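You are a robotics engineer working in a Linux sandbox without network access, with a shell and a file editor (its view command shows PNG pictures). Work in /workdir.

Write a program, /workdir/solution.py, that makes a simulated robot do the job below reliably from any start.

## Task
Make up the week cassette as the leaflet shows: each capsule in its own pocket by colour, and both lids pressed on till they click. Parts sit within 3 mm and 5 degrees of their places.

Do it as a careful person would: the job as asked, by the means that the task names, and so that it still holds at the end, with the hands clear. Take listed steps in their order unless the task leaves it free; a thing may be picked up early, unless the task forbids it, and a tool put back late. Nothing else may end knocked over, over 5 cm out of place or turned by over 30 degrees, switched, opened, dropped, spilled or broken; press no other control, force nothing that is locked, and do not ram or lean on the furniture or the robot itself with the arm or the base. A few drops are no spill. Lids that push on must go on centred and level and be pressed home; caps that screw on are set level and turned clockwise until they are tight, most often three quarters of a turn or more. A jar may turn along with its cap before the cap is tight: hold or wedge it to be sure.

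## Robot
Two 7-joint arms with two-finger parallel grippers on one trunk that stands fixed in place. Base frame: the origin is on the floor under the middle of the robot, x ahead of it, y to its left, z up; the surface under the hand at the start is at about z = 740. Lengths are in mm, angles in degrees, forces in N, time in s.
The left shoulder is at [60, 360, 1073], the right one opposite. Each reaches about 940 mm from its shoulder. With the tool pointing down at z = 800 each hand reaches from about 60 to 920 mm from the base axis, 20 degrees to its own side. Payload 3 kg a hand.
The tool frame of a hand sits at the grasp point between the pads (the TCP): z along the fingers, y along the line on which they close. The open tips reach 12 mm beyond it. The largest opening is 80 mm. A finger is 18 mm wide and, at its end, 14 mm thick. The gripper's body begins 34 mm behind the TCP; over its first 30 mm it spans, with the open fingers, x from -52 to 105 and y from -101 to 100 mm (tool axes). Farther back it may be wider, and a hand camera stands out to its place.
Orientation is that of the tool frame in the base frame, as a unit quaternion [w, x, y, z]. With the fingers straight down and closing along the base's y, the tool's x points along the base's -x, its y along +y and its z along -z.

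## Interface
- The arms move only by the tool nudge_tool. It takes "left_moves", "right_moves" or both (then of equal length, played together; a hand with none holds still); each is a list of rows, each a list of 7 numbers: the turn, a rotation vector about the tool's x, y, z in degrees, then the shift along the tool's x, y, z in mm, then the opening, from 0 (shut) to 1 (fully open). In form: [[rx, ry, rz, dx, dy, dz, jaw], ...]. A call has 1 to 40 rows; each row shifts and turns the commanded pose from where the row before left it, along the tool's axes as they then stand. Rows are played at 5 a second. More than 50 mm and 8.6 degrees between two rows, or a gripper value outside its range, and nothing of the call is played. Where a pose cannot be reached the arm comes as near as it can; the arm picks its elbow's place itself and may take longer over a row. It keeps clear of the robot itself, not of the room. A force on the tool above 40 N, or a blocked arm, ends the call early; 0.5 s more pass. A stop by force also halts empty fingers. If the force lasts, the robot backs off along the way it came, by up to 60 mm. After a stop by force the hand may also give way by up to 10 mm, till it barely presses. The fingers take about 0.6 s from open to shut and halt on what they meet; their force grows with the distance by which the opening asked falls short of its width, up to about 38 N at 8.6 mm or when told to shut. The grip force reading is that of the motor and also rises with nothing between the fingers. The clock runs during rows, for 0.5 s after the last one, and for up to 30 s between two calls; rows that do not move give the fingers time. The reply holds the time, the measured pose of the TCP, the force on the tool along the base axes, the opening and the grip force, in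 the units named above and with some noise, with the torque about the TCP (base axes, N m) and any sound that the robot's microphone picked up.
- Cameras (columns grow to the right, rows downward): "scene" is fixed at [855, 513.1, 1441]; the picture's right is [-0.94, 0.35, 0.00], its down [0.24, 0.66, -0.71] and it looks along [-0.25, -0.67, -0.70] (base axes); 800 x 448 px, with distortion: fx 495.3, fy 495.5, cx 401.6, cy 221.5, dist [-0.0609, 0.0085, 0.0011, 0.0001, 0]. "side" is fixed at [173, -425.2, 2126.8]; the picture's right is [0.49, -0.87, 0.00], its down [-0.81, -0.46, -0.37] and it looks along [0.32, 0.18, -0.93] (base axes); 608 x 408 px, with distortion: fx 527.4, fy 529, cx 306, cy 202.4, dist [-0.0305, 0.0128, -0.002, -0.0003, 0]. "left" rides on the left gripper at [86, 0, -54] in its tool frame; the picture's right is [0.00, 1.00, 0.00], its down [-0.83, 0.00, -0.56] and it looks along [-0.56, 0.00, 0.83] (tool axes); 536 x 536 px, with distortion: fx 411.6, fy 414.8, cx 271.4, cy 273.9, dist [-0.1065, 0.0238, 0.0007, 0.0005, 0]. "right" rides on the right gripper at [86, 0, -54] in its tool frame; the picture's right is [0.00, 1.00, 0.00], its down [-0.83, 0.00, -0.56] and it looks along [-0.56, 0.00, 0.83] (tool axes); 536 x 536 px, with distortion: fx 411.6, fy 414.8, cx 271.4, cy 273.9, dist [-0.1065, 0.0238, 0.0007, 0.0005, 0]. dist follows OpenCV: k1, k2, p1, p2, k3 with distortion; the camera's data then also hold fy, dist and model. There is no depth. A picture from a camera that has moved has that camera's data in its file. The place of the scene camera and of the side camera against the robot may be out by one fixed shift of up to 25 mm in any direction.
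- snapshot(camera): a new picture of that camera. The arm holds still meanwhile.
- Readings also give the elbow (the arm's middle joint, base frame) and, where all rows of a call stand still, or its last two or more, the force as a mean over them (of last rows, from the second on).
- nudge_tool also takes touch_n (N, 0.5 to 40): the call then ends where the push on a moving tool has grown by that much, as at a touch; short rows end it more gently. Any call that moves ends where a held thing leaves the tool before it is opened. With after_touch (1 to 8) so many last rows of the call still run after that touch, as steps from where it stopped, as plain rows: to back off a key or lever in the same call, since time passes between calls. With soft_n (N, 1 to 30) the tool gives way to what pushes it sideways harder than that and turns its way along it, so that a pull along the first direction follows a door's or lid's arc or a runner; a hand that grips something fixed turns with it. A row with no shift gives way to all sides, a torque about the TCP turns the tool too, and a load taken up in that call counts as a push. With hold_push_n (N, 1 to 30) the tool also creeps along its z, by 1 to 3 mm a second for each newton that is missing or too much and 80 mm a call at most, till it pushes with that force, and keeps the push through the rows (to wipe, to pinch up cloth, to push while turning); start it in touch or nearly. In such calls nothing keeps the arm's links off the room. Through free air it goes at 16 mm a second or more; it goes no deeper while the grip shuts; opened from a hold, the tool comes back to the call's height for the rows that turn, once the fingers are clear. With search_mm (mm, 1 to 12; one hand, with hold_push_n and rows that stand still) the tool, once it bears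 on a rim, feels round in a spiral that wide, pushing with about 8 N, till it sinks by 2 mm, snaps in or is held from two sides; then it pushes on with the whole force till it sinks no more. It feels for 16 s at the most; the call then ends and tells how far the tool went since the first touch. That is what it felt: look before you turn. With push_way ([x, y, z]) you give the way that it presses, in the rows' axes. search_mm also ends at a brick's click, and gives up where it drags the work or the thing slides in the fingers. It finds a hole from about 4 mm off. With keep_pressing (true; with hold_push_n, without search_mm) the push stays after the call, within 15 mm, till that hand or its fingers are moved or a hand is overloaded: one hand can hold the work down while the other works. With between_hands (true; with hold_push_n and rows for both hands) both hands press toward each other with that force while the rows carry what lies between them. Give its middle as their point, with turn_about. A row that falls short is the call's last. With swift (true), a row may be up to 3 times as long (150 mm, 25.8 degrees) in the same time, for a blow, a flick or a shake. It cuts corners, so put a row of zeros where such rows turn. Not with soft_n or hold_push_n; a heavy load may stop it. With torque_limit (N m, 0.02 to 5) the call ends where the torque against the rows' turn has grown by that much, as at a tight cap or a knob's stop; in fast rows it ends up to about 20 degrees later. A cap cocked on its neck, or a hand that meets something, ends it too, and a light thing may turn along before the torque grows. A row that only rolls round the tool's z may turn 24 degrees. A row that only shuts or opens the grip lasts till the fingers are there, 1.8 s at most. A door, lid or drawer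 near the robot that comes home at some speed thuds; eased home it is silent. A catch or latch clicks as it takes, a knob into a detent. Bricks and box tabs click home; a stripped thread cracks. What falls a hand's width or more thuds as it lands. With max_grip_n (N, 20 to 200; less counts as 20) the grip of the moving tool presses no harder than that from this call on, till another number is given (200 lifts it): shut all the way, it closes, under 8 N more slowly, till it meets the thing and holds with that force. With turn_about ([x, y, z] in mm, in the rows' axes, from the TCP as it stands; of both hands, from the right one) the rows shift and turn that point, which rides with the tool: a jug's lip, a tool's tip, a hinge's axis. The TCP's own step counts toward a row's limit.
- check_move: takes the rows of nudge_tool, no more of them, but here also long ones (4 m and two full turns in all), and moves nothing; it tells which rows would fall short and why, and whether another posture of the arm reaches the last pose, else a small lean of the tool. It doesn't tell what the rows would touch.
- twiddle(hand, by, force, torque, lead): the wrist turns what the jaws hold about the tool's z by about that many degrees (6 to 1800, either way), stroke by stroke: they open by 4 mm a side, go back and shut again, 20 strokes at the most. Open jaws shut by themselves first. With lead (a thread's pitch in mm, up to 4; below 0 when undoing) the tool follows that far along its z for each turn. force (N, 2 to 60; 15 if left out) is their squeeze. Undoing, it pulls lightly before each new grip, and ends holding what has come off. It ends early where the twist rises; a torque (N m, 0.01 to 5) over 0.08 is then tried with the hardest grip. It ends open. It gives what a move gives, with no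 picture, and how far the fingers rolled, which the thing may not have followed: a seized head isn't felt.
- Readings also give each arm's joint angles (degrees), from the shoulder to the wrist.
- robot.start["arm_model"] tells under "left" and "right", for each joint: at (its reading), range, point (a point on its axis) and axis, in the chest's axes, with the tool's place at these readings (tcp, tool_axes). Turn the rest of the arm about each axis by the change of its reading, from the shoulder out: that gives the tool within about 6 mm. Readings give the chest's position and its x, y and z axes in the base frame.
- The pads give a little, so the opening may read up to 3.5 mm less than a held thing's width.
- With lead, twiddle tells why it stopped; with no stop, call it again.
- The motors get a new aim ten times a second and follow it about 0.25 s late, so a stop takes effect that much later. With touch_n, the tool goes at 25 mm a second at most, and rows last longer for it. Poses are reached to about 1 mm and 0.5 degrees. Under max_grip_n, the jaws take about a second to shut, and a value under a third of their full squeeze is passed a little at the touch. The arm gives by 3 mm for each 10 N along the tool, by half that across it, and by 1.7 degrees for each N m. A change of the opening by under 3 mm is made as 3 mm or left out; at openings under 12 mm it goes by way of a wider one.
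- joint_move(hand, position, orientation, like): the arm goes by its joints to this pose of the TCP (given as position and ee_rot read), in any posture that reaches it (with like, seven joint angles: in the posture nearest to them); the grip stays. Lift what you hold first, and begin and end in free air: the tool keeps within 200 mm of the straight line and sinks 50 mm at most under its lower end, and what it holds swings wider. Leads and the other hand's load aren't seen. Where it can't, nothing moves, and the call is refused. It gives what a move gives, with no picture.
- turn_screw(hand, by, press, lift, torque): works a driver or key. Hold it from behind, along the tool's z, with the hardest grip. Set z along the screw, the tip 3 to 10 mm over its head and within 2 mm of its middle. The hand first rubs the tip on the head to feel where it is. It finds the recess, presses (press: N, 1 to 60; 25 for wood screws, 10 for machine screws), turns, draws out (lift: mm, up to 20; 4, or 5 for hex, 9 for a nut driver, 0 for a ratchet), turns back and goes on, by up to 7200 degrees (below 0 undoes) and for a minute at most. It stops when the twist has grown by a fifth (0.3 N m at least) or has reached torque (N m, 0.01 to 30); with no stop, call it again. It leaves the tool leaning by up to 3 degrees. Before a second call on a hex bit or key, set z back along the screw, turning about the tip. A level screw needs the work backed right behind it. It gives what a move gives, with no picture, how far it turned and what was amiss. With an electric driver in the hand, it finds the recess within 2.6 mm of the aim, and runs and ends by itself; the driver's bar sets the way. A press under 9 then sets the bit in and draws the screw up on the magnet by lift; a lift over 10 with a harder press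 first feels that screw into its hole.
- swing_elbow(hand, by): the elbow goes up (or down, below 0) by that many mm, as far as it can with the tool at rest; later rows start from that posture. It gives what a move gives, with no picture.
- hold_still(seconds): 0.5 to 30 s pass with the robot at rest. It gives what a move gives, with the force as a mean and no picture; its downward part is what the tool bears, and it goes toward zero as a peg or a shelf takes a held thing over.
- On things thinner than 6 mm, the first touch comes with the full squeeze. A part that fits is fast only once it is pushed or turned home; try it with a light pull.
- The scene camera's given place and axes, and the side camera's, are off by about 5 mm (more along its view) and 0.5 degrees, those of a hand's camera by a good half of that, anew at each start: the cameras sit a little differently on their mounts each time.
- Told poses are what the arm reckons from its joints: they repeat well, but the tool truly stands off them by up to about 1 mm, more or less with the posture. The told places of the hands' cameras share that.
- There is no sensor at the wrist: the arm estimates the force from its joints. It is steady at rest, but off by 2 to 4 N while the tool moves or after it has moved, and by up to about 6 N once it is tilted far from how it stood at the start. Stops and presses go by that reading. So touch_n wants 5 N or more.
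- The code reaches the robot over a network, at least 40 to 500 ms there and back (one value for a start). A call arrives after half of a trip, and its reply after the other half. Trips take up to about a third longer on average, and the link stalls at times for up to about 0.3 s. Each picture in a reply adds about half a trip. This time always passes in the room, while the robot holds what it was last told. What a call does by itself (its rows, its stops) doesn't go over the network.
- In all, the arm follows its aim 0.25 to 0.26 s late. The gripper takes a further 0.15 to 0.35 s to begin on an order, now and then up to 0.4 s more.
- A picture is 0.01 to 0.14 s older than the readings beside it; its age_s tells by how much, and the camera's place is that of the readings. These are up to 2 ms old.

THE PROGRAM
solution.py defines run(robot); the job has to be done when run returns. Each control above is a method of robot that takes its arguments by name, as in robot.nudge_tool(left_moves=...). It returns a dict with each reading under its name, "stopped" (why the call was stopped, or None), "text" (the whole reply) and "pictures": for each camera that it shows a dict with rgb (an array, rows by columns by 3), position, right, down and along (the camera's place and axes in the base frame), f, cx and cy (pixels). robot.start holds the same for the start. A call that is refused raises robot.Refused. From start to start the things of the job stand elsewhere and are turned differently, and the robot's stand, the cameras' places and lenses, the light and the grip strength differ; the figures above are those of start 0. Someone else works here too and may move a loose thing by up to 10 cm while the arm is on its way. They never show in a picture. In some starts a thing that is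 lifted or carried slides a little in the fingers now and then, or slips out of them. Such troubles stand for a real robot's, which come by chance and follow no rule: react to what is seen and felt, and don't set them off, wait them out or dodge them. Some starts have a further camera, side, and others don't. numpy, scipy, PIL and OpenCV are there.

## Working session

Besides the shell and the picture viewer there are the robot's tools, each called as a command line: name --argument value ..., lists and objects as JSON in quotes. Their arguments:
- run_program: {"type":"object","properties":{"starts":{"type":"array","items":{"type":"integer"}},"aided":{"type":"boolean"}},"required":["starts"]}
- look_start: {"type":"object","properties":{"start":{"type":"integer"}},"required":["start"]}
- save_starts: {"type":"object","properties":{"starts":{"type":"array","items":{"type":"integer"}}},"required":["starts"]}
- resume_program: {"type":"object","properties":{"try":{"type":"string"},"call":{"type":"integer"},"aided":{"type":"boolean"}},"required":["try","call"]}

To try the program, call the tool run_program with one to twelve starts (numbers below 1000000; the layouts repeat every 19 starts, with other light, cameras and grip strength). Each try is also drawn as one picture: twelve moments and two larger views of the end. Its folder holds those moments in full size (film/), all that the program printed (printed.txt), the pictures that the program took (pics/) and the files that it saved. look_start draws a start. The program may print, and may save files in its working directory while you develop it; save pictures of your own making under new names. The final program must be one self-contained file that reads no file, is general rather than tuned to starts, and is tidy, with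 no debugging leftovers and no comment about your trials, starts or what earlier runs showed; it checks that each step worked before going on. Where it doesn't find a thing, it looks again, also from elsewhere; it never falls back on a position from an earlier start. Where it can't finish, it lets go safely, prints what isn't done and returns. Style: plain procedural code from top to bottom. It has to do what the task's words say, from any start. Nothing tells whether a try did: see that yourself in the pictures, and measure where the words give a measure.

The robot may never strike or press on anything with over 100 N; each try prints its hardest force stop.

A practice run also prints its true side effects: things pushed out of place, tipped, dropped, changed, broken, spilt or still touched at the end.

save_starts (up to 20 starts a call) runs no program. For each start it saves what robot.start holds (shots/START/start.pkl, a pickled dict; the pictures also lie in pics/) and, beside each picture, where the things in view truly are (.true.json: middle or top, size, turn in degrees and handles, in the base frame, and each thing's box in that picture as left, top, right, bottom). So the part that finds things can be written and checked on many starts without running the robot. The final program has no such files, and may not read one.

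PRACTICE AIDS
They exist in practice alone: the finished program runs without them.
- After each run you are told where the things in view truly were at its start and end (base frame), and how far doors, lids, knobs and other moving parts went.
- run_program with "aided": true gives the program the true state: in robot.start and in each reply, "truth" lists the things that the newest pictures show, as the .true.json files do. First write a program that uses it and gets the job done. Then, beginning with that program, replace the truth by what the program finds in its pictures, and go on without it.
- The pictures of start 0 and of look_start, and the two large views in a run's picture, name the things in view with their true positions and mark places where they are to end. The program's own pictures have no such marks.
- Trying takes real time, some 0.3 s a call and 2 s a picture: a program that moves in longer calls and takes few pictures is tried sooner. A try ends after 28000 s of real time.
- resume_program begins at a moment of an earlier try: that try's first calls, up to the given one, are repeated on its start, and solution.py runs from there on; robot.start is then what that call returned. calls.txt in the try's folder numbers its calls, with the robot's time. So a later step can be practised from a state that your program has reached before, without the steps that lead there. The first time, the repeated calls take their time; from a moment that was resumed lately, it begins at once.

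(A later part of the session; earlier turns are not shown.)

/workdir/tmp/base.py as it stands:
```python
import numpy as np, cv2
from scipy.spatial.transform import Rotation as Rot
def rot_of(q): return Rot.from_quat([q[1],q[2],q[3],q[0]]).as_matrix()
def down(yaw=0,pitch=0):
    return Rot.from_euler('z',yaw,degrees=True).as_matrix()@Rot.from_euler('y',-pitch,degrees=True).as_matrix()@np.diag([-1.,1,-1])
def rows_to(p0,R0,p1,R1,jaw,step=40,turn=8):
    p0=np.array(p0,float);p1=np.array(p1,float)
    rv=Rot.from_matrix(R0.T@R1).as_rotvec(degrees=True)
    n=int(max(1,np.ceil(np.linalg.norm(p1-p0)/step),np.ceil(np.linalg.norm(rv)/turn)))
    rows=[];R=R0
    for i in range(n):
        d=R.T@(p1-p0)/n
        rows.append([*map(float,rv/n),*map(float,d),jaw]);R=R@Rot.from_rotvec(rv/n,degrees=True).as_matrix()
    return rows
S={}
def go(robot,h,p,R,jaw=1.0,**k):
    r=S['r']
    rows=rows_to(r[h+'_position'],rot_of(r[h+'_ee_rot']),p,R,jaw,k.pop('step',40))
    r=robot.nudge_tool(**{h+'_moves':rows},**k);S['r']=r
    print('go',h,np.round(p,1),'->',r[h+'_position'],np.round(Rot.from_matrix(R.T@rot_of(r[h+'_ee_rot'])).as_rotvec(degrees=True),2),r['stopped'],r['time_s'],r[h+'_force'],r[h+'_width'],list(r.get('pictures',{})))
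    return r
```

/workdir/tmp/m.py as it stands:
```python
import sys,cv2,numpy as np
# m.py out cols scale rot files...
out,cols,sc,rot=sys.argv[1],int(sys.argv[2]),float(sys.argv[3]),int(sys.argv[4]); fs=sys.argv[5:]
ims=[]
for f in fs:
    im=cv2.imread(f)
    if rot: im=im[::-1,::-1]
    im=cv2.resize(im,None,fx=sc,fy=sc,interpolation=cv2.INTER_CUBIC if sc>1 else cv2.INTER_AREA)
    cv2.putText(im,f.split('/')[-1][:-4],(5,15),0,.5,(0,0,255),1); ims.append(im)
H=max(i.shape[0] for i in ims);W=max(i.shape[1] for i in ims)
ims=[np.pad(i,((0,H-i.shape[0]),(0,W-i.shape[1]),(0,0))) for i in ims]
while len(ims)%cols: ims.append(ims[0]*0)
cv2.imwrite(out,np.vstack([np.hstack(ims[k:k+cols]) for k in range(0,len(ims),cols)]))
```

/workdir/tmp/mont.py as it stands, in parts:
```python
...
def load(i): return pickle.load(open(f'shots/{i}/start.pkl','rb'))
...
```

View /workdir/tmp/a.png

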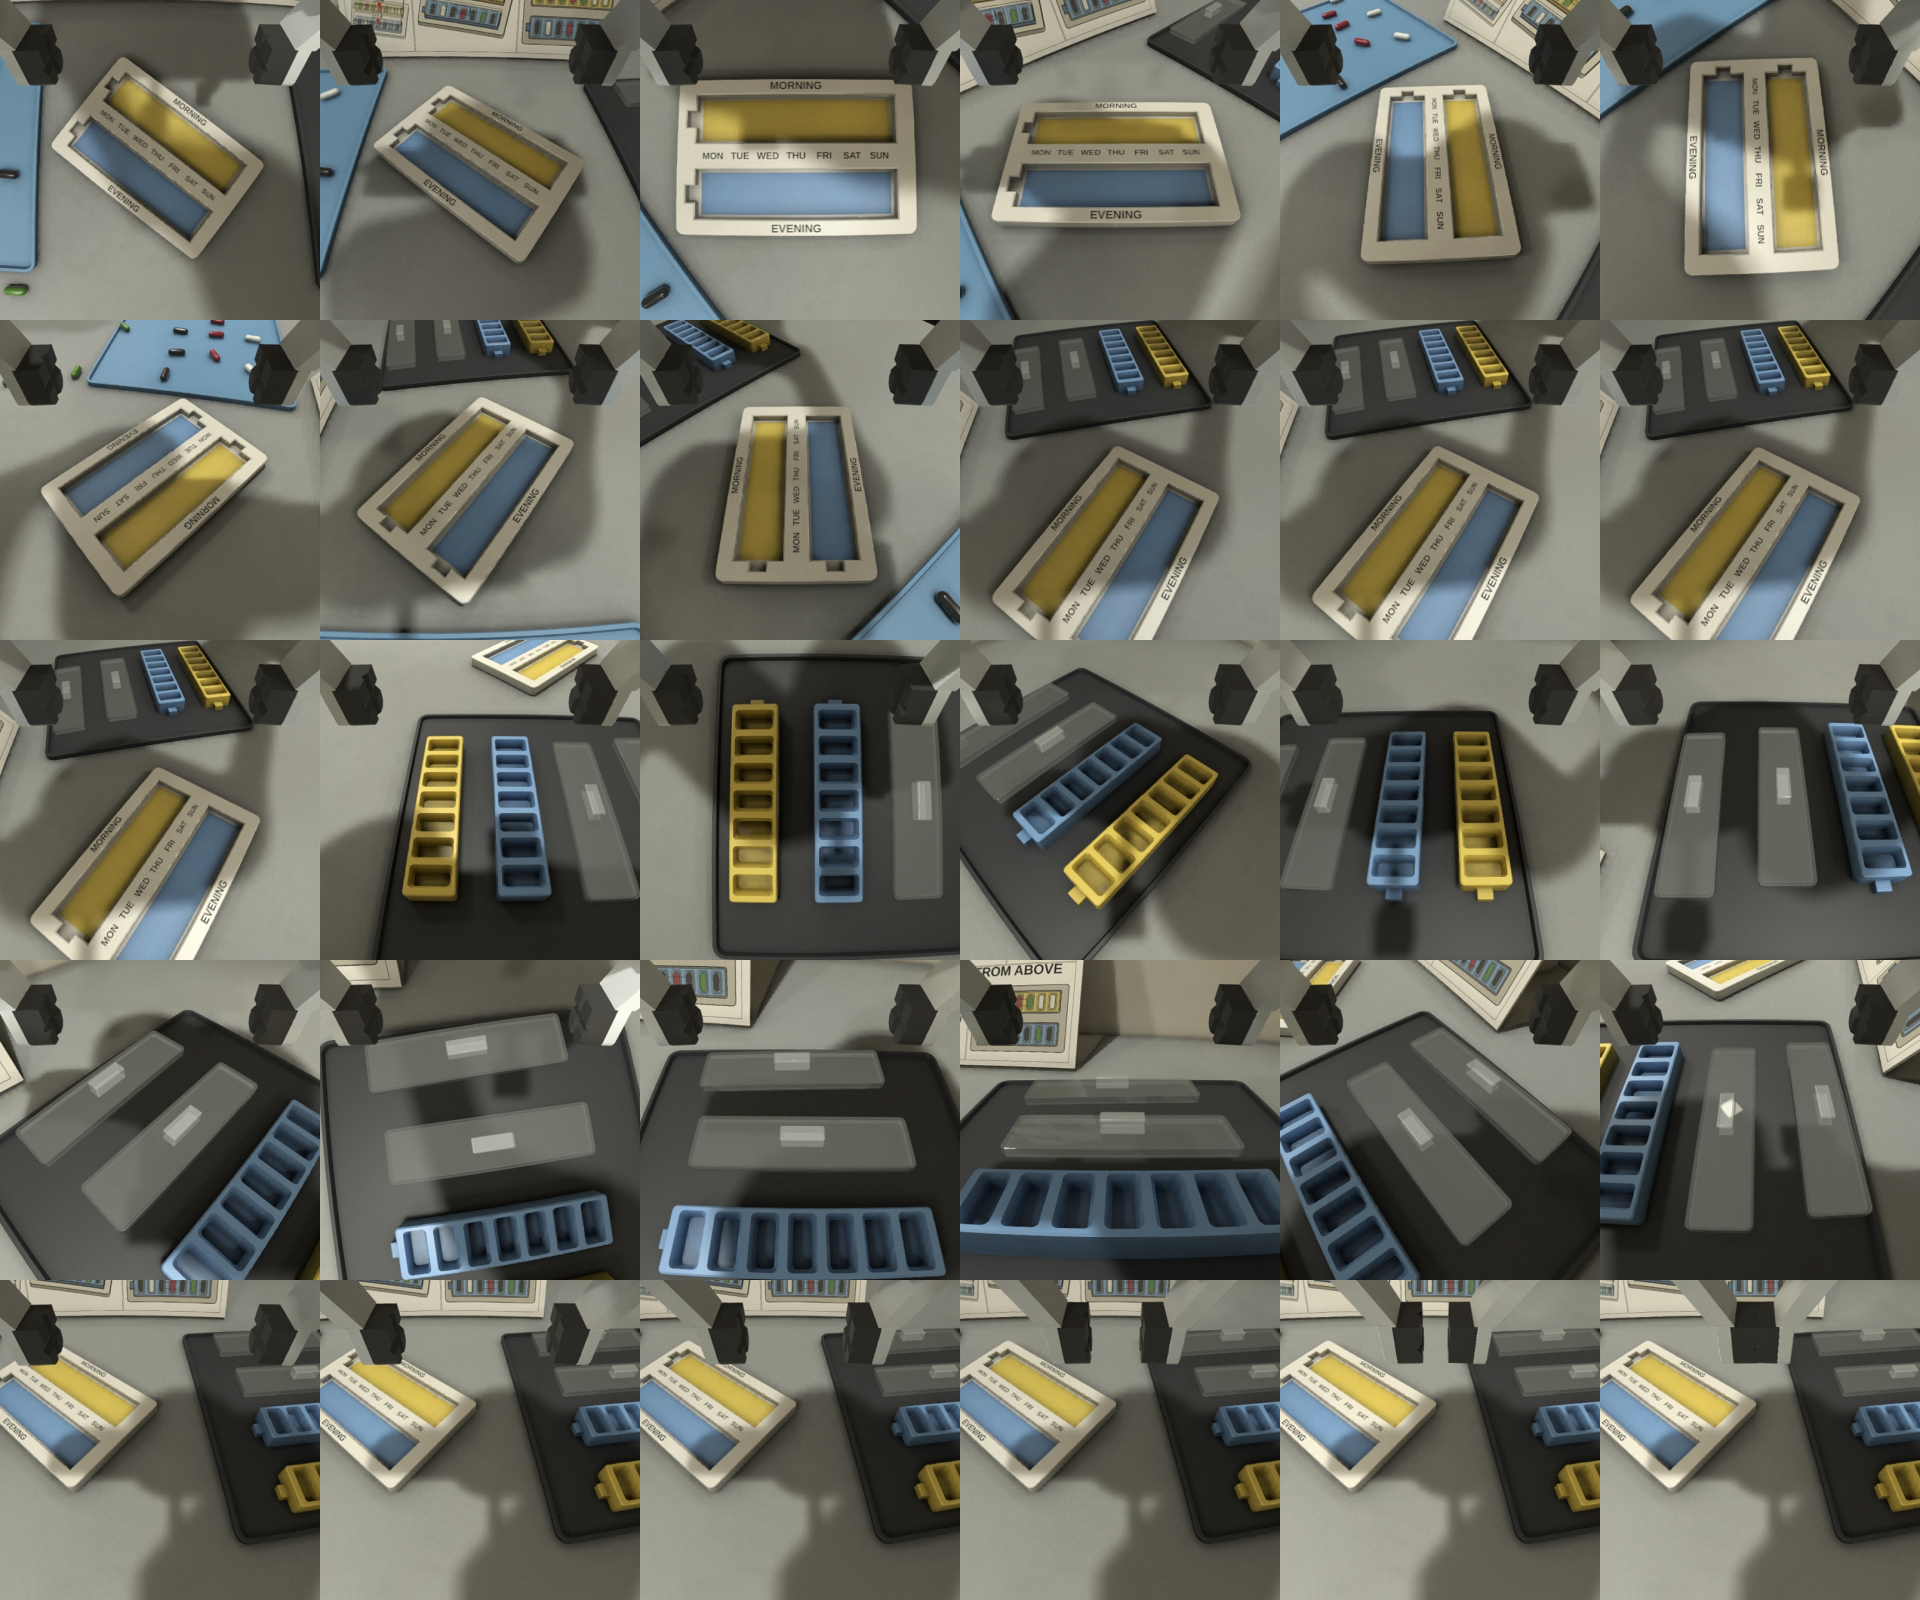

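View /workdir/tmp/b.png

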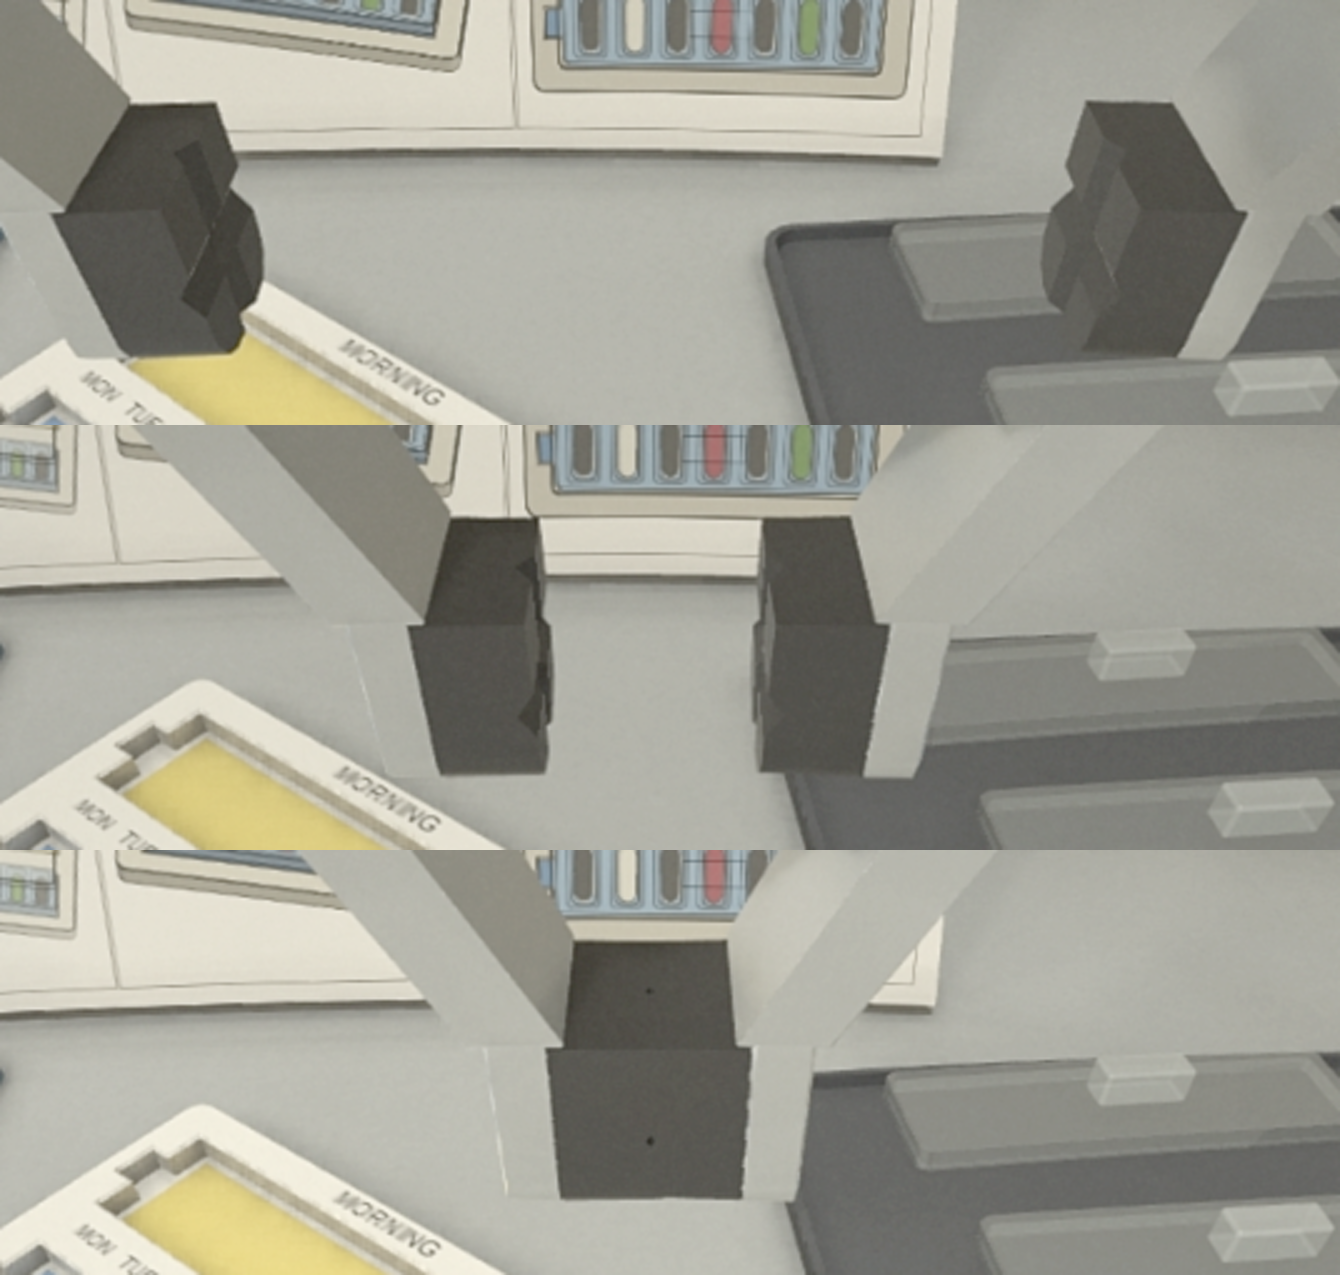

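```bash
cd /workdir
cat > tmp/vis.py <<'E'
import numpy as np, cv2, pickle
from scipy.spatial.transform import Rotation as Rot
from scipy.optimize import least_squares
from scipy.ndimage import map_coordinates, gaussian_filter
def cam(pic,d=np.zeros(6)):
    R=np.column_stack([pic['right'],pic['down'],pic['along']]); u,_,v=np.linalg.svd(R); R=u@v
    return R@Rot.from_rotvec(d[3:],degrees=True).as_matrix(), np.array(pic['position'])+R@d[:3]
def proj(pic,P,d=np.zeros(6)):
    R,p=cam(pic,d); q=(P-p)@R
    x,y=q[...,0]/q[...,2],q[...,1]/q[...,2]; k1,k2,p1,p2,k3=pic['dist']; r=x*x+y*y; g=1+r*(k1+r*(k2+r*k3))
    return np.stack([pic['f']*(x*g+2*p1*x*y+p2*(r+2*x*x))+pic['cx'],pic['fy']*(y*g+p1*(r+2*y*y)+2*p2*x*y)+pic['cy']],-1)
def Rz(a): return Rot.from_euler('z',a,degrees=True).as_matrix()
def ortho(pic,c,yaw,w,h,res,d=np.zeros(6)):
    X,Y=np.meshgrid(np.arange(-w,w+1e-6,res),np.arange(h,-h-1e-6,-res))
    P=np.stack([X,Y,0*X],-1)@Rz(yaw).T+c
    uv=proj(pic,P,d).astype(np.float32)
    return cv2.remap(pic['rgb'],uv[...,0],uv[...,1],cv2.INTER_CUBIC)
def ticks(im,w,h,res,step=10):
    im=im.copy()
    for x in range(-int(w//step)*step,int(w)+1,step):
        for y in range(-int(h//step)*step,int(h)+1,step):
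            cv2.circle(im,(int(round((x+w)/res)),int(round((h-y)/res))),2 if x==0 or y==0 else 1,(255,0,0),-1)
    return im
def save(n,im): cv2.imwrite(n,im[:,:,::-1])
E
python3 - <<'E'
import sys; sys.path.insert(0,'tmp')
from vis import *
L=pickle.load(open('runs/003_start0/log.pkl','rb'))
a=[ticks(ortho(L[i]['pic'],[663,-188,754],-128,105,70,.25),105,70,.25) for i in (2,5,3,8)]
save('tmp/a.png',np.vstack([np.hstack(a[:2]),np.hstack(a[2:])]))
E
```

```text
(no output)
```

View /workdir/tmp/a.png

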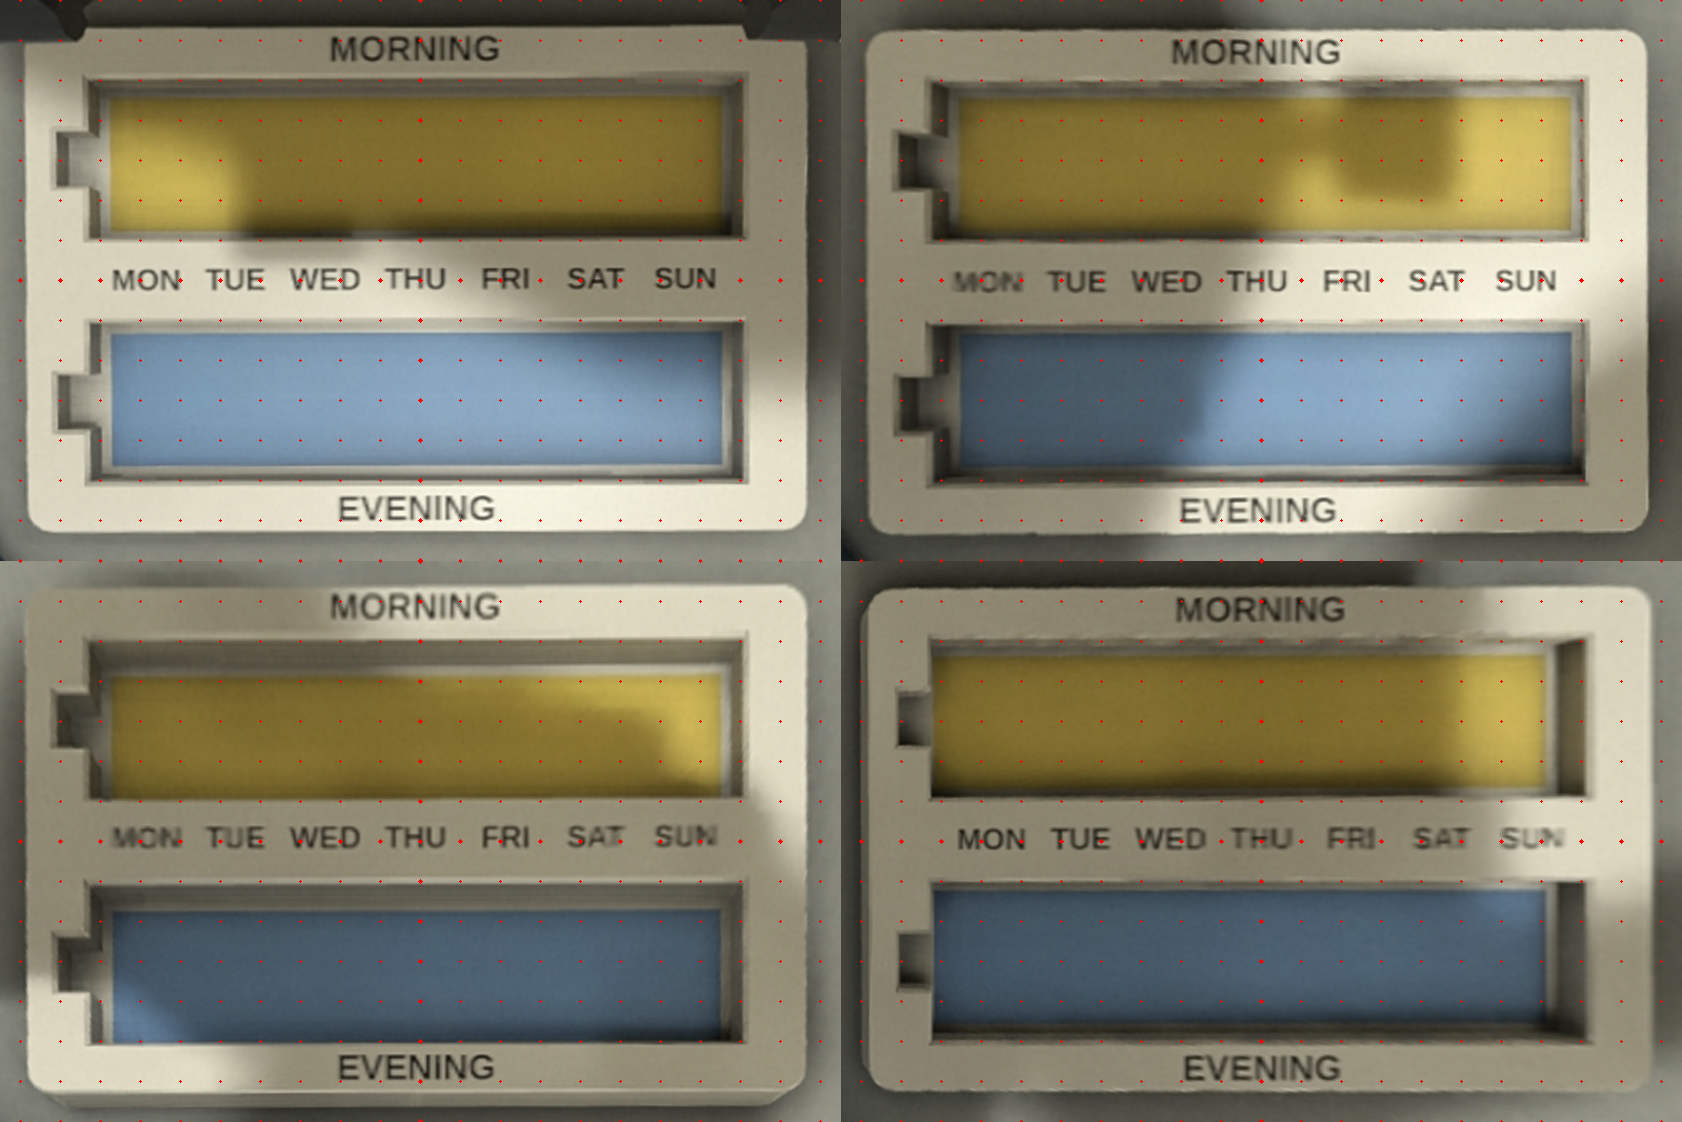

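```bash
cd /workdir; cat >> tmp/vis.py <<'E'
def seg(a,b,step=4,trim=3):
    a=np.array(a,float);b=np.array(b,float);Ln=np.linalg.norm(b-a);t=(b-a)/Ln
    n=max(1,int((Ln-2*trim)/step)+1)
    s=np.linspace(trim,Ln-trim,n) if n>1 else np.array([Ln/2])
    return np.hstack([a+s[:,None]*t,np.tile(t,(n,1))])
def rect(x0,x1,y0,y1,z,step=4,trim=3):
    c=[(x0,y0,z),(x1,y0,z),(x1,y1,z),(x0,y1,z)]
    return np.vstack([seg(c[i],c[(i+1)%4],step,trim) for i in range(4)])
def logim(pic):
    if 'log' not in pic: pic['log']=cv2.GaussianBlur(np.log(pic['rgb'].astype(np.float32)+12),(0,0),.6)
    return pic['log']
def edges(pic,P,T,d,rng):
    uv=proj(pic,P,d); t=proj(pic,P+T*.5,d)-uv; t/=np.linalg.norm(t,axis=1,keepdims=True); n=np.stack([t[:,1],-t[:,0]],1)
    s=np.arange(-rng-1,rng+1.01,.25); im=logim(pic); prof=0
    for k in (-2,-1,0,1,2):
        q=(uv[:,None]+s[None,:,None]*n[:,None]+k*t[:,None]).astype(np.float32)
        prof=prof+cv2.remap(im,q[...,0],q[...,1],cv2.INTER_CUBIC,borderMode=cv2.BORDER_REPLICATE)/5
    g=np.linalg.norm(prof[:,6:]-prof[:,:-6],axis=2); s=s[3:-3]
    w=g*np.exp(-.5*(s/rng)**2*1.5)
    pk=(g[:,1:-1]>=g[:,:-2])&(g[:,1:-1]>=g[:,2:]); i=np.argmax(w[:,1:-1]*pk,1)+1; a=np.arange(len(P))
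    den=g[a,i-1]-2*g[a,i]+g[a,i+1]; off=s[i]+.25*np.clip(.5*(g[a,i-1]-g[a,i+1])/np.minimum(den,-1e-9),-.5,.5)
    ok=pk.any(1)&(g[a,i]>.06)&(uv>4).all(1)&(uv<531).all(1)&~((uv[:,1]>385)&((uv[:,0]<115)|(uv[:,0]>410)))
    return uv+off[:,None]*n,n,ok,off
E
cat > tmp/cal1.py <<'E'
import sys; sys.path.insert(0,'tmp')
from vis import *
L=pickle.load(open('runs/003_start0/log.pkl','rb'))
V=[L[i]['pic'] for i in (0,1,2,3,4,5,6,7,8,9)]
def model(q):
    bx,by0,by1,lx,ly,lz=q
    parts=[rect(-96,96,-62,62,14,4,8)]
    for s in (1,-1):
        parts+=[seg((-81,s*by0,14),(81,s*by0,14)),seg((-81,s*by1,14),(81,s*by1,14)),seg((bx,s*10,14),(bx,s*50,14)),seg((-bx,s*10,14),(-bx,s*23,14)),seg((-bx,s*37,14),(-bx,s*50,14))]
    n0=sum(map(len,parts))
    for s in (1,-1):
        parts+=[seg((-78,s*30+e*ly,lz),(78,s*30+e*ly,lz)) for e in(1,-1)]+[seg((e*lx,s*30-17,lz),(e*lx,s*30+17,lz)) for e in (1,-1)]
    return np.vstack(parts),n0
x=np.r_[np.zeros(6),663,-188,740,-128,81,10,50,78,17,4.2,np.zeros(6*len(V))]
def world(x,k):
    M,n0=model(x[10:16]); R=Rz(x[9]); return M[:,:3]@R.T+x[6:9],M[:,3:]@R.T,M,n0
for it,rng in enumerate([8,6,4,3,2,2,2]):
    obs=[]
    for k,p in enumerate(V):
        P,T,M,n0=world(x,k); d=x[:6]+x[16+6*k:22+6*k]
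        e,n,ok,off=edges(p,P,T,d,rng)
        c=(cam(p,d)[1]-x[6:9])@Rz(x[9]); h=M[:,:3]+(c-M[:,:3])*((14-M[:,2])/(c[2]-M[:,2]))[:,None]
        ok[n0:]&=((abs(h[:,0])<79)&(abs(abs(h[:,1])-30)<18))[n0:]
        obs.append((e,n,ok))
    def f(x):
        P=world(x,0)[0]
        r=[((proj(p,P[o[2]],x[:6]+x[16+6*k:22+6*k])-o[0][o[2]])*o[1][o[2]]).sum(1) for k,(p,o) in enumerate(zip(V,obs))]
        return np.r_[np.concatenate(r),(x[16:].reshape(-1,6)*([.5]*3+[3]*3)).ravel()*(10 if it<3 else 1),(x[10:16]-[81,10,50,78,17,4.2])*(100 if it<3 else .1)]
    s=least_squares(f,x,loss='soft_l1',f_scale=.4); x=s.x
    print(rng,np.round(x[:16],2),np.median(abs(s.fun)).round(3))
print(x[16:].reshape(-1,6).round(2)); np.save('tmp/d0.npy',x[:6])
E
python3 tmp/cal1.py
```

```text
8 [-1.2400e+00  1.1000e+00  3.8100e+00  3.3000e-01  2.1000e-01 -1.4000e-01
  6.6355e+02 -1.8753e+02  7.3960e+02 -1.2766e+02  8.0380e+01  1.0390e+01
  4.9440e+01  7.8140e+01  1.7390e+01  5.9900e+00] 0.266
6 [-1.2300e+00  1.1000e+00  3.8600e+00  3.2000e-01  2.1000e-01 -1.3000e-01
  6.6360e+02 -1.8751e+02  7.3961e+02 -1.2767e+02  8.0400e+01  1.0400e+01
  4.9420e+01  7.8040e+01  1.7330e+01  6.2700e+00] 0.254
4 [-1.2400e+00  1.0300e+00  3.7400e+00  3.2000e-01  2.1000e-01 -1.6000e-01
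  6.6357e+02 -1.8754e+02  7.3958e+02 -1.2764e+02  8.0420e+01  1.0350e+01
  4.9440e+01  7.8000e+01  1.7100e+01  6.4700e+00] 0.193
3 [-1.1000e+00  1.4700e+00  3.2500e+00  3.6000e-01  1.8000e-01 -1.3000e-01
  6.6351e+02 -1.8748e+02  7.4020e+02 -1.2768e+02  8.0320e+01  1.0370e+01
  4.9410e+01  7.7870e+01  1.6980e+01  6.7700e+00] 0.165
2 [-1.0200e+00  1.4200e+00  3.2000e+00  3.5000e-01  1.6000e-01 -6.0000e-02
  6.6344e+02 -1.8751e+02  7.4026e+02 -1.2775e+02  8.0310e+01  1.0380e+01
  4.9400e+01  7.7840e+01  1.6930e+01  6.7800e+00] 0.151
2 [-1.0100e+00  1.4100e+00  3.2100e+00  3.5000e-01  1.5000e-01 -6.0000e-02
  6.6343e+02 -1.8751e+02  7.4025e+02 -1.2775e+02  8.0320e+01  1.0380e+01
  4.9390e+01  7.7840e+01  1.6930e+01  6.7800e+00] 0.153
2 [-1.0200e+00  1.4100e+00  3.1900e+00  3.5000e-01  1.6000e-01 -7.0000e-02
  6.6343e+02 -1.8751e+02  7.4027e+02 -1.2774e+02  8.0310e+01  1.0380e+01
  4.9390e+01  7.7840e+01  1.6930e+01  6.7800e+00] 0.153
[[ 0.13  0.24 -0.12  0.1   0.03  0.02]
 [ 0.05  0.28 -0.17  0.05  0.02  0.06]
 [ 0.09 -0.1  -0.2   0.07 -0.01 -0.02]
 [-0.21 -0.01 -0.03 -0.01  0.04  0.03]
 [ 0.17 -0.42 -0.22 -0.14  0.    0.01]
 [ 0.01  0.08 -0.28  0.03  0.02  0.01]
 [-0.24  0.38 -0.22  0.01  0.06 -0.  ]
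 [ 0.14 -0.37  1.06 -0.15 -0.11 -0.03]
 [-0.25 -0.3   0.37 -0.1   0.02 -0.01]
 [ 0.09  0.17  0.24  0.06 -0.11 -0.07]]
```

```bash
cd /workdir; python3 - <<'E'
import sys; sys.path.insert(0,'tmp')
from vis import *
L=pickle.load(open('runs/003_start0/log.pkl','rb')); d=np.load('tmp/d0.npy')
c=np.array([633.,-484,762])+Rz(-83)@[4,0,0]
a=[ticks(ortho(L[i]['pic'],c,-83,92,26,.2,d),92,26,.2) for i in (14,13,16,20,19,15)]
c=np.array([701.,-472,752])
b=[ticks(ortho(L[i]['pic'],c,-83,92,30,.2,d),92,30,.2) for i in (19,20,23,17)]
a=a+b
save('tmp/a.png',np.vstack([np.hstack(a[k:k+2]) for k in range(0,10,2)]))
E
```

```text
(no output)
```

View /workdir/tmp/a.png

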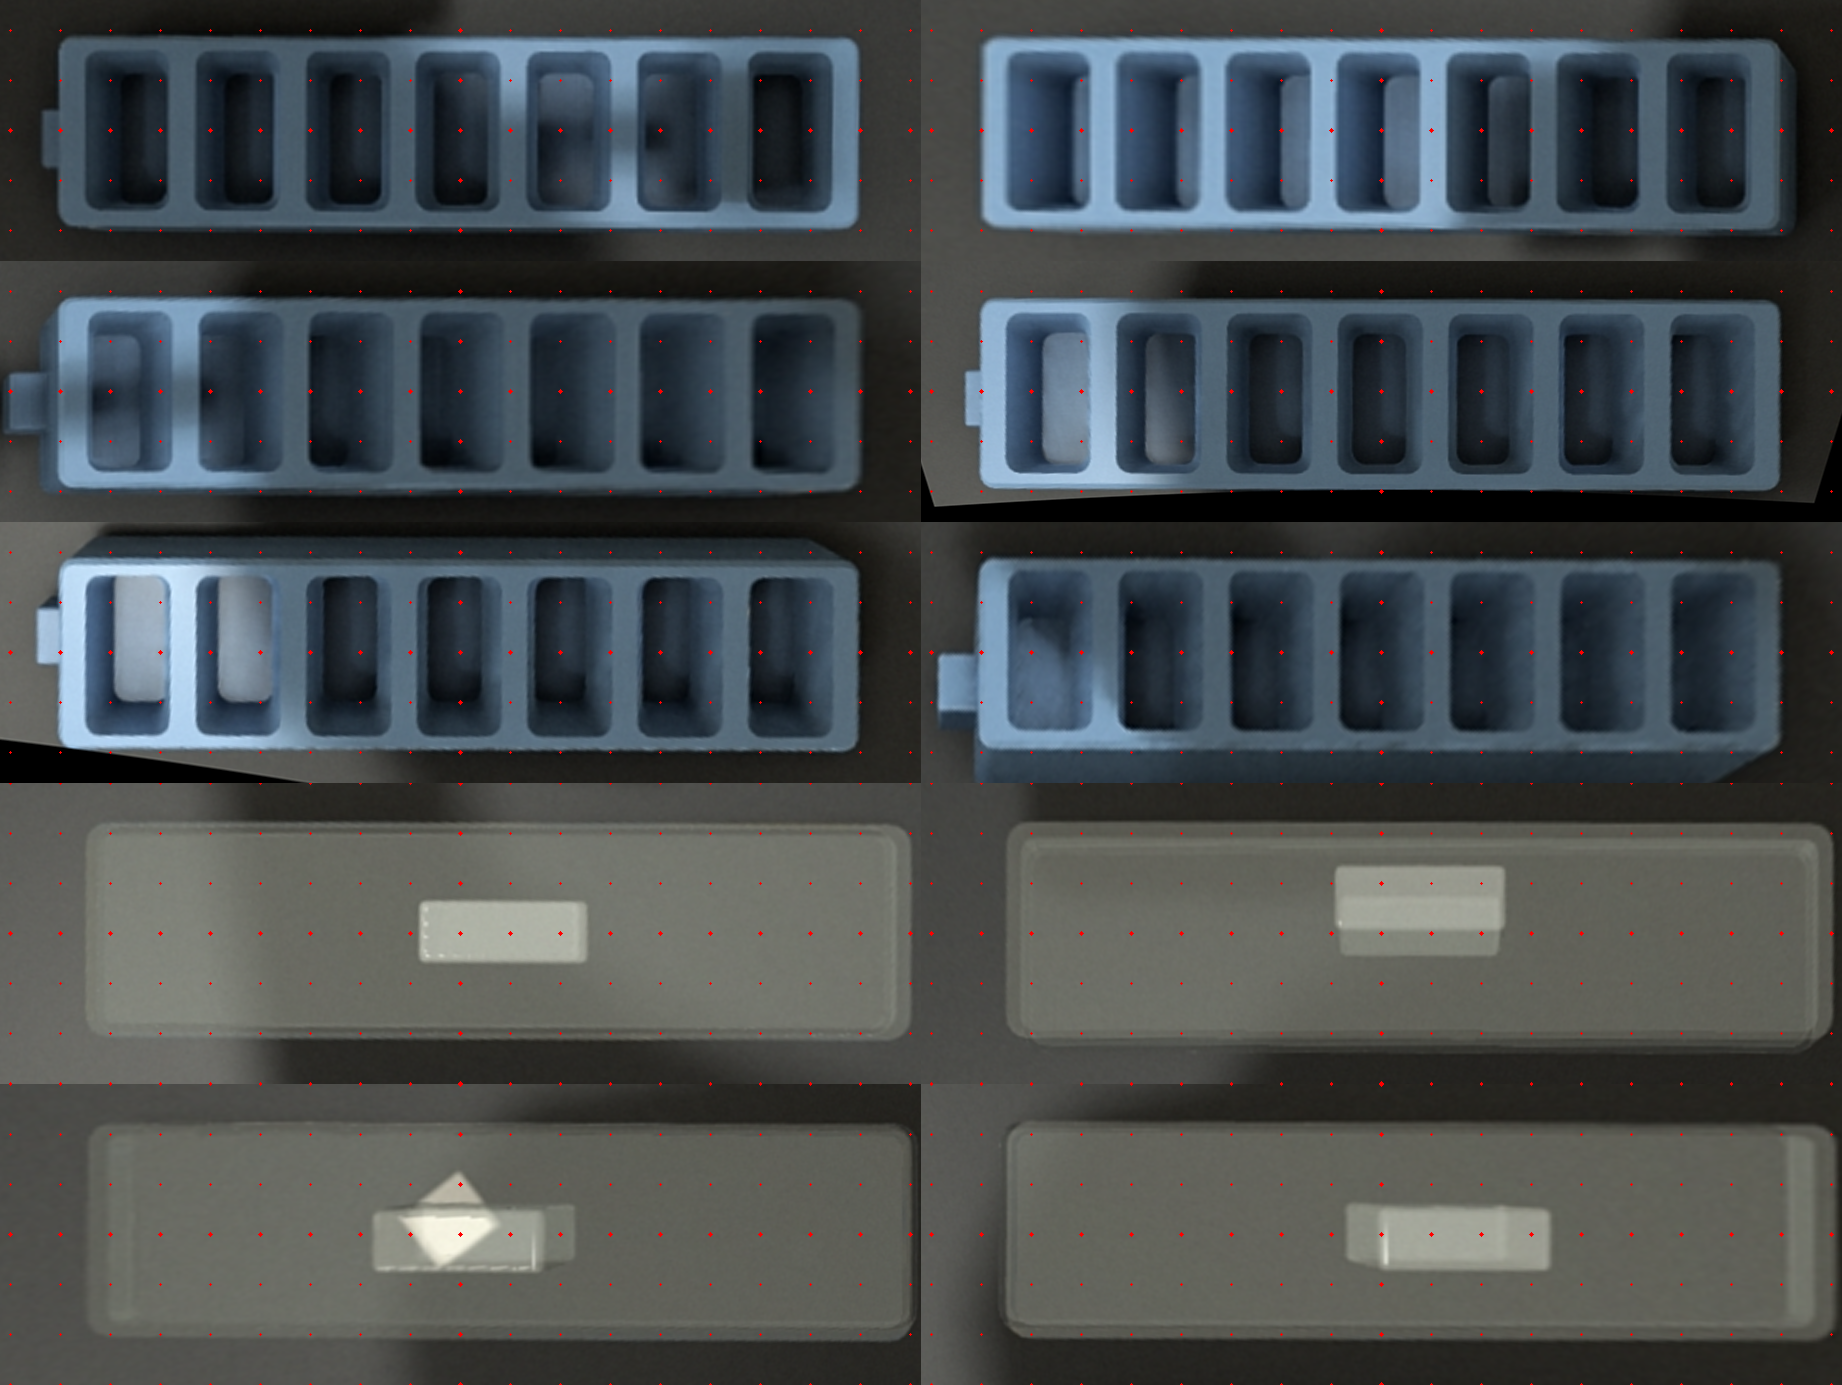

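```bash
cd /workdir; cat > tmp/cal2.py <<'E'
import sys; sys.path.insert(0,'tmp')
from vis import *
np.set_printoptions(suppress=True,precision=2,linewidth=160)
L=pickle.load(open('runs/003_start0/log.pkl','rb')); d0=np.load('tmp/d0.npy')
def fit(idx,model,pose,q0,vis=None):
    V=[L[i]['pic'] for i in idx]; nq=len(q0)
    x=np.r_[pose,q0,np.zeros(3*len(V))]
    def world(x):
        M=model(x[3:3+nq]); R=Rz(x[2]); return M[:,:3]@R.T+[x[0],x[1],0],M[:,3:]@R.T
    for it,rng in enumerate([4,3,2,2,1.5,1.5]):
        obs=[]
        for k,p in enumerate(V):
            P,T=world(x); d=d0+np.r_[x[3+nq+3*k:6+nq+3*k],0,0,0]
            e,n,ok,off=edges(p,P,T,d,rng)
            if vis: ok&=vis(model(x[3:3+nq]),(cam(p,d)[1]-[x[0],x[1],0])@Rz(x[2]))
            obs.append((e,n,ok))
        def f(x):
            P=world(x)[0]
            r=[((proj(p,P[o[2]],d0+np.r_[x[3+nq+3*k:6+nq+3*k],0,0,0])-o[0][o[2]])*o[1][o[2]]).sum(1) for k,(p,o) in enumerate(zip(V,obs))]
            return np.r_[np.concatenate(r),x[3+nq:]*1.5]
        s=least_squares(f,x,loss='soft_l1',f_scale=.4); x=s.x
    print(x[:3+nq],np.median(abs(s.fun)).round(3)); print(x[3+nq:])
def strip(q):
    l,w,z,pl,pw,pitch,bl,bw,bz=q
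    return np.vstack([rect(-l,l,-w,w,z,4,4)]+[rect(k*pitch-pl,k*pitch+pl,-pw,pw,z,4,4.5) for k in range(-3,4)]+[rect(k*pitch-6,k*pitch+6,-14,14,bz,4,4.5)*[1,1,1,1,1,1]+np.c_[np.where(abs(rect(-6,6,-14,14,0,4,4.5)[:,0])==6,np.sign(rect(-6,6,-14,14,0,4,4.5)[:,0])*(bl-6),0),np.where(abs(rect(-6,6,-14,14,0,4,4.5)[:,1])==14,np.sign(rect(-6,6,-14,14,0,4,4.5)[:,1])*(bw-14),0),np.zeros((len(rect(-6,6,-14,14,0,4,4.5)),4))] for k in range(-3,4)])
def svis(M,c):
    h=M[:,:3]+(c-M[:,:3])*((762-M[:,2])/(c[2]-M[:,2]))[:,None]
    return (M[:,2]>757)|((abs(h[:,0]-np.round(M[:,0]/22)*22)<7)&(abs(h[:,1])<14.5))
import itertools
n0=None
def strip2(q):
    l,w,z,pl,pw,pitch,bl,bw,bz=q
    def r(cx,a,b,z,na,nb):
        return np.array([[cx+t*(a-4),s*b,z,1,0,0] for s in(1,-1) for t in np.linspace(-1,1,na)]+[[cx+s*a,t*(b-4),z,0,1,0] for s in(1,-1) for t in np.linspace(-1,1,nb)])
    return np.vstack([r(0,l,w,z,38,8)]+[r(k*pitch,pl,pw,z,3,6) for k in range(-3,4)]+[r(k*pitch,bl,bw,bz,2,5) for k in range(-3,4)])
fit([13,14,15,16,17,18,19,20,21],strip2,[633.5,-488,-83],[80,19,762,8.5,16,22,6,14,746],svis)
fit([13,14,15,16],strip2,[565.5,-496,-83],[80,19,762,8.5,16,22,6,14,746],svis)
def r(cx,a,b,z,na,nb,t0=4):
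        return np.array([[cx+t*(a-t0),s*b,z,1,0,0] for s in(1,-1) for t in np.linspace(-1,1,na)]+[[cx+s*a,t*(b-t0),z,0,1,0] for s in(1,-1) for t in np.linspace(-1,1,nb)])
def lid(q):
    l,w,z,hl,hw,hz,bz=q
    return np.vstack([r(0,l,w,z,38,8),r(0,hl,hw,hz,8,3,2),r(0,l,w,bz,38,8)])
def lvis(M,c):
    out=np.where(M[:,3]==1,np.sign(M[:,1])*(c[1]-M[:,1]),np.sign(M[:,0])*(c[0]-M[:,0]))
    return np.where(M[:,2]<747,out>25,np.where(M[:,2]<755,out<0,True))
fit([17,18,19,20,21,22,23],lid,[702,-479.5,-83],[82.5,21.3,751,16,6,761,744],lvis)
E
python3 tmp/cal2.py; python3 - <<'E'
import sys; sys.path.insert(0,'/workdir/tmp')
from vis import *
L=pickle.load(open('runs/003_start0/log.pkl','rb')); d=np.load('tmp/d0.npy')
g=lambda im:(255*(im/255.)**0.7).astype(np.uint8)
a=cv2.resize(g(L[21]['pic']['rgb'][::-1,::-1][130:300,40:300]),None,fx=3.5,fy=3.5,interpolation=cv2.INTER_CUBIC)
b=cv2.resize(g(L[3]['pic']['rgb'][::-1,::-1][170:340,40:300]),None,fx=3.5,fy=3.5,interpolation=cv2.INTER_CUBIC)
im=cv2.imread('runs/002_start0/pics/024_right.png')[::-1,::-1,::-1];c=cv2.resize(g(im[250:420,0:260]),None,fx=3.5,fy=3.5,interpolation=cv2.INTER_CUBIC)
im=cv2.imread('runs/002_start0/pics/017_right.png')[::-1,::-1,::-1];e=cv2.resize(g(im[320:490,276:536]),None,fx=3.5,fy=3.5,interpolation=cv2.INTER_CUBIC)
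save('tmp/a.png',np.vstack([np.hstack([a,b]),np.hstack([c,e])]))
E
```

```text
[ 633.02 -487.79  -83.16   79.71   19.02  762.56    8.39   15.92   22.04    5.97   14.81  747.67] 0.231
[-0.13  0.05 -0.55  0.04 -0.12  0.03  0.19  0.12  0.02  0.03 -0.08  0.04 -0.3  -0.25 -0.29 -0.16 -0.41 -0.19 -0.05 -0.14  0.   -0.03  0.09  0.16 -0.23 -0.03
  0.46]
[ 565.56 -495.78  -83.19   80.09   19.07  762.6     8.35   15.89   22.02    7.2    15.51  746.08] 0.197
[-0.11  0.18 -0.52  0.19 -0.06  0.06  0.08 -0.04  0.18 -0.04 -0.08  0.03]
[ 702.48 -479.37  -83.2    82.97   21.74  751.5    15.8     5.79  763.36  746.42] 0.165
[-0.12 -0.6   0.23 -0.23 -0.41  1.34  0.14  0.13 -0.49  0.1  -0.25 -0.46 -0.04  1.82  3.76 -0.12 -0.11 -0.06 -0.06  0.11 -0.26]
```

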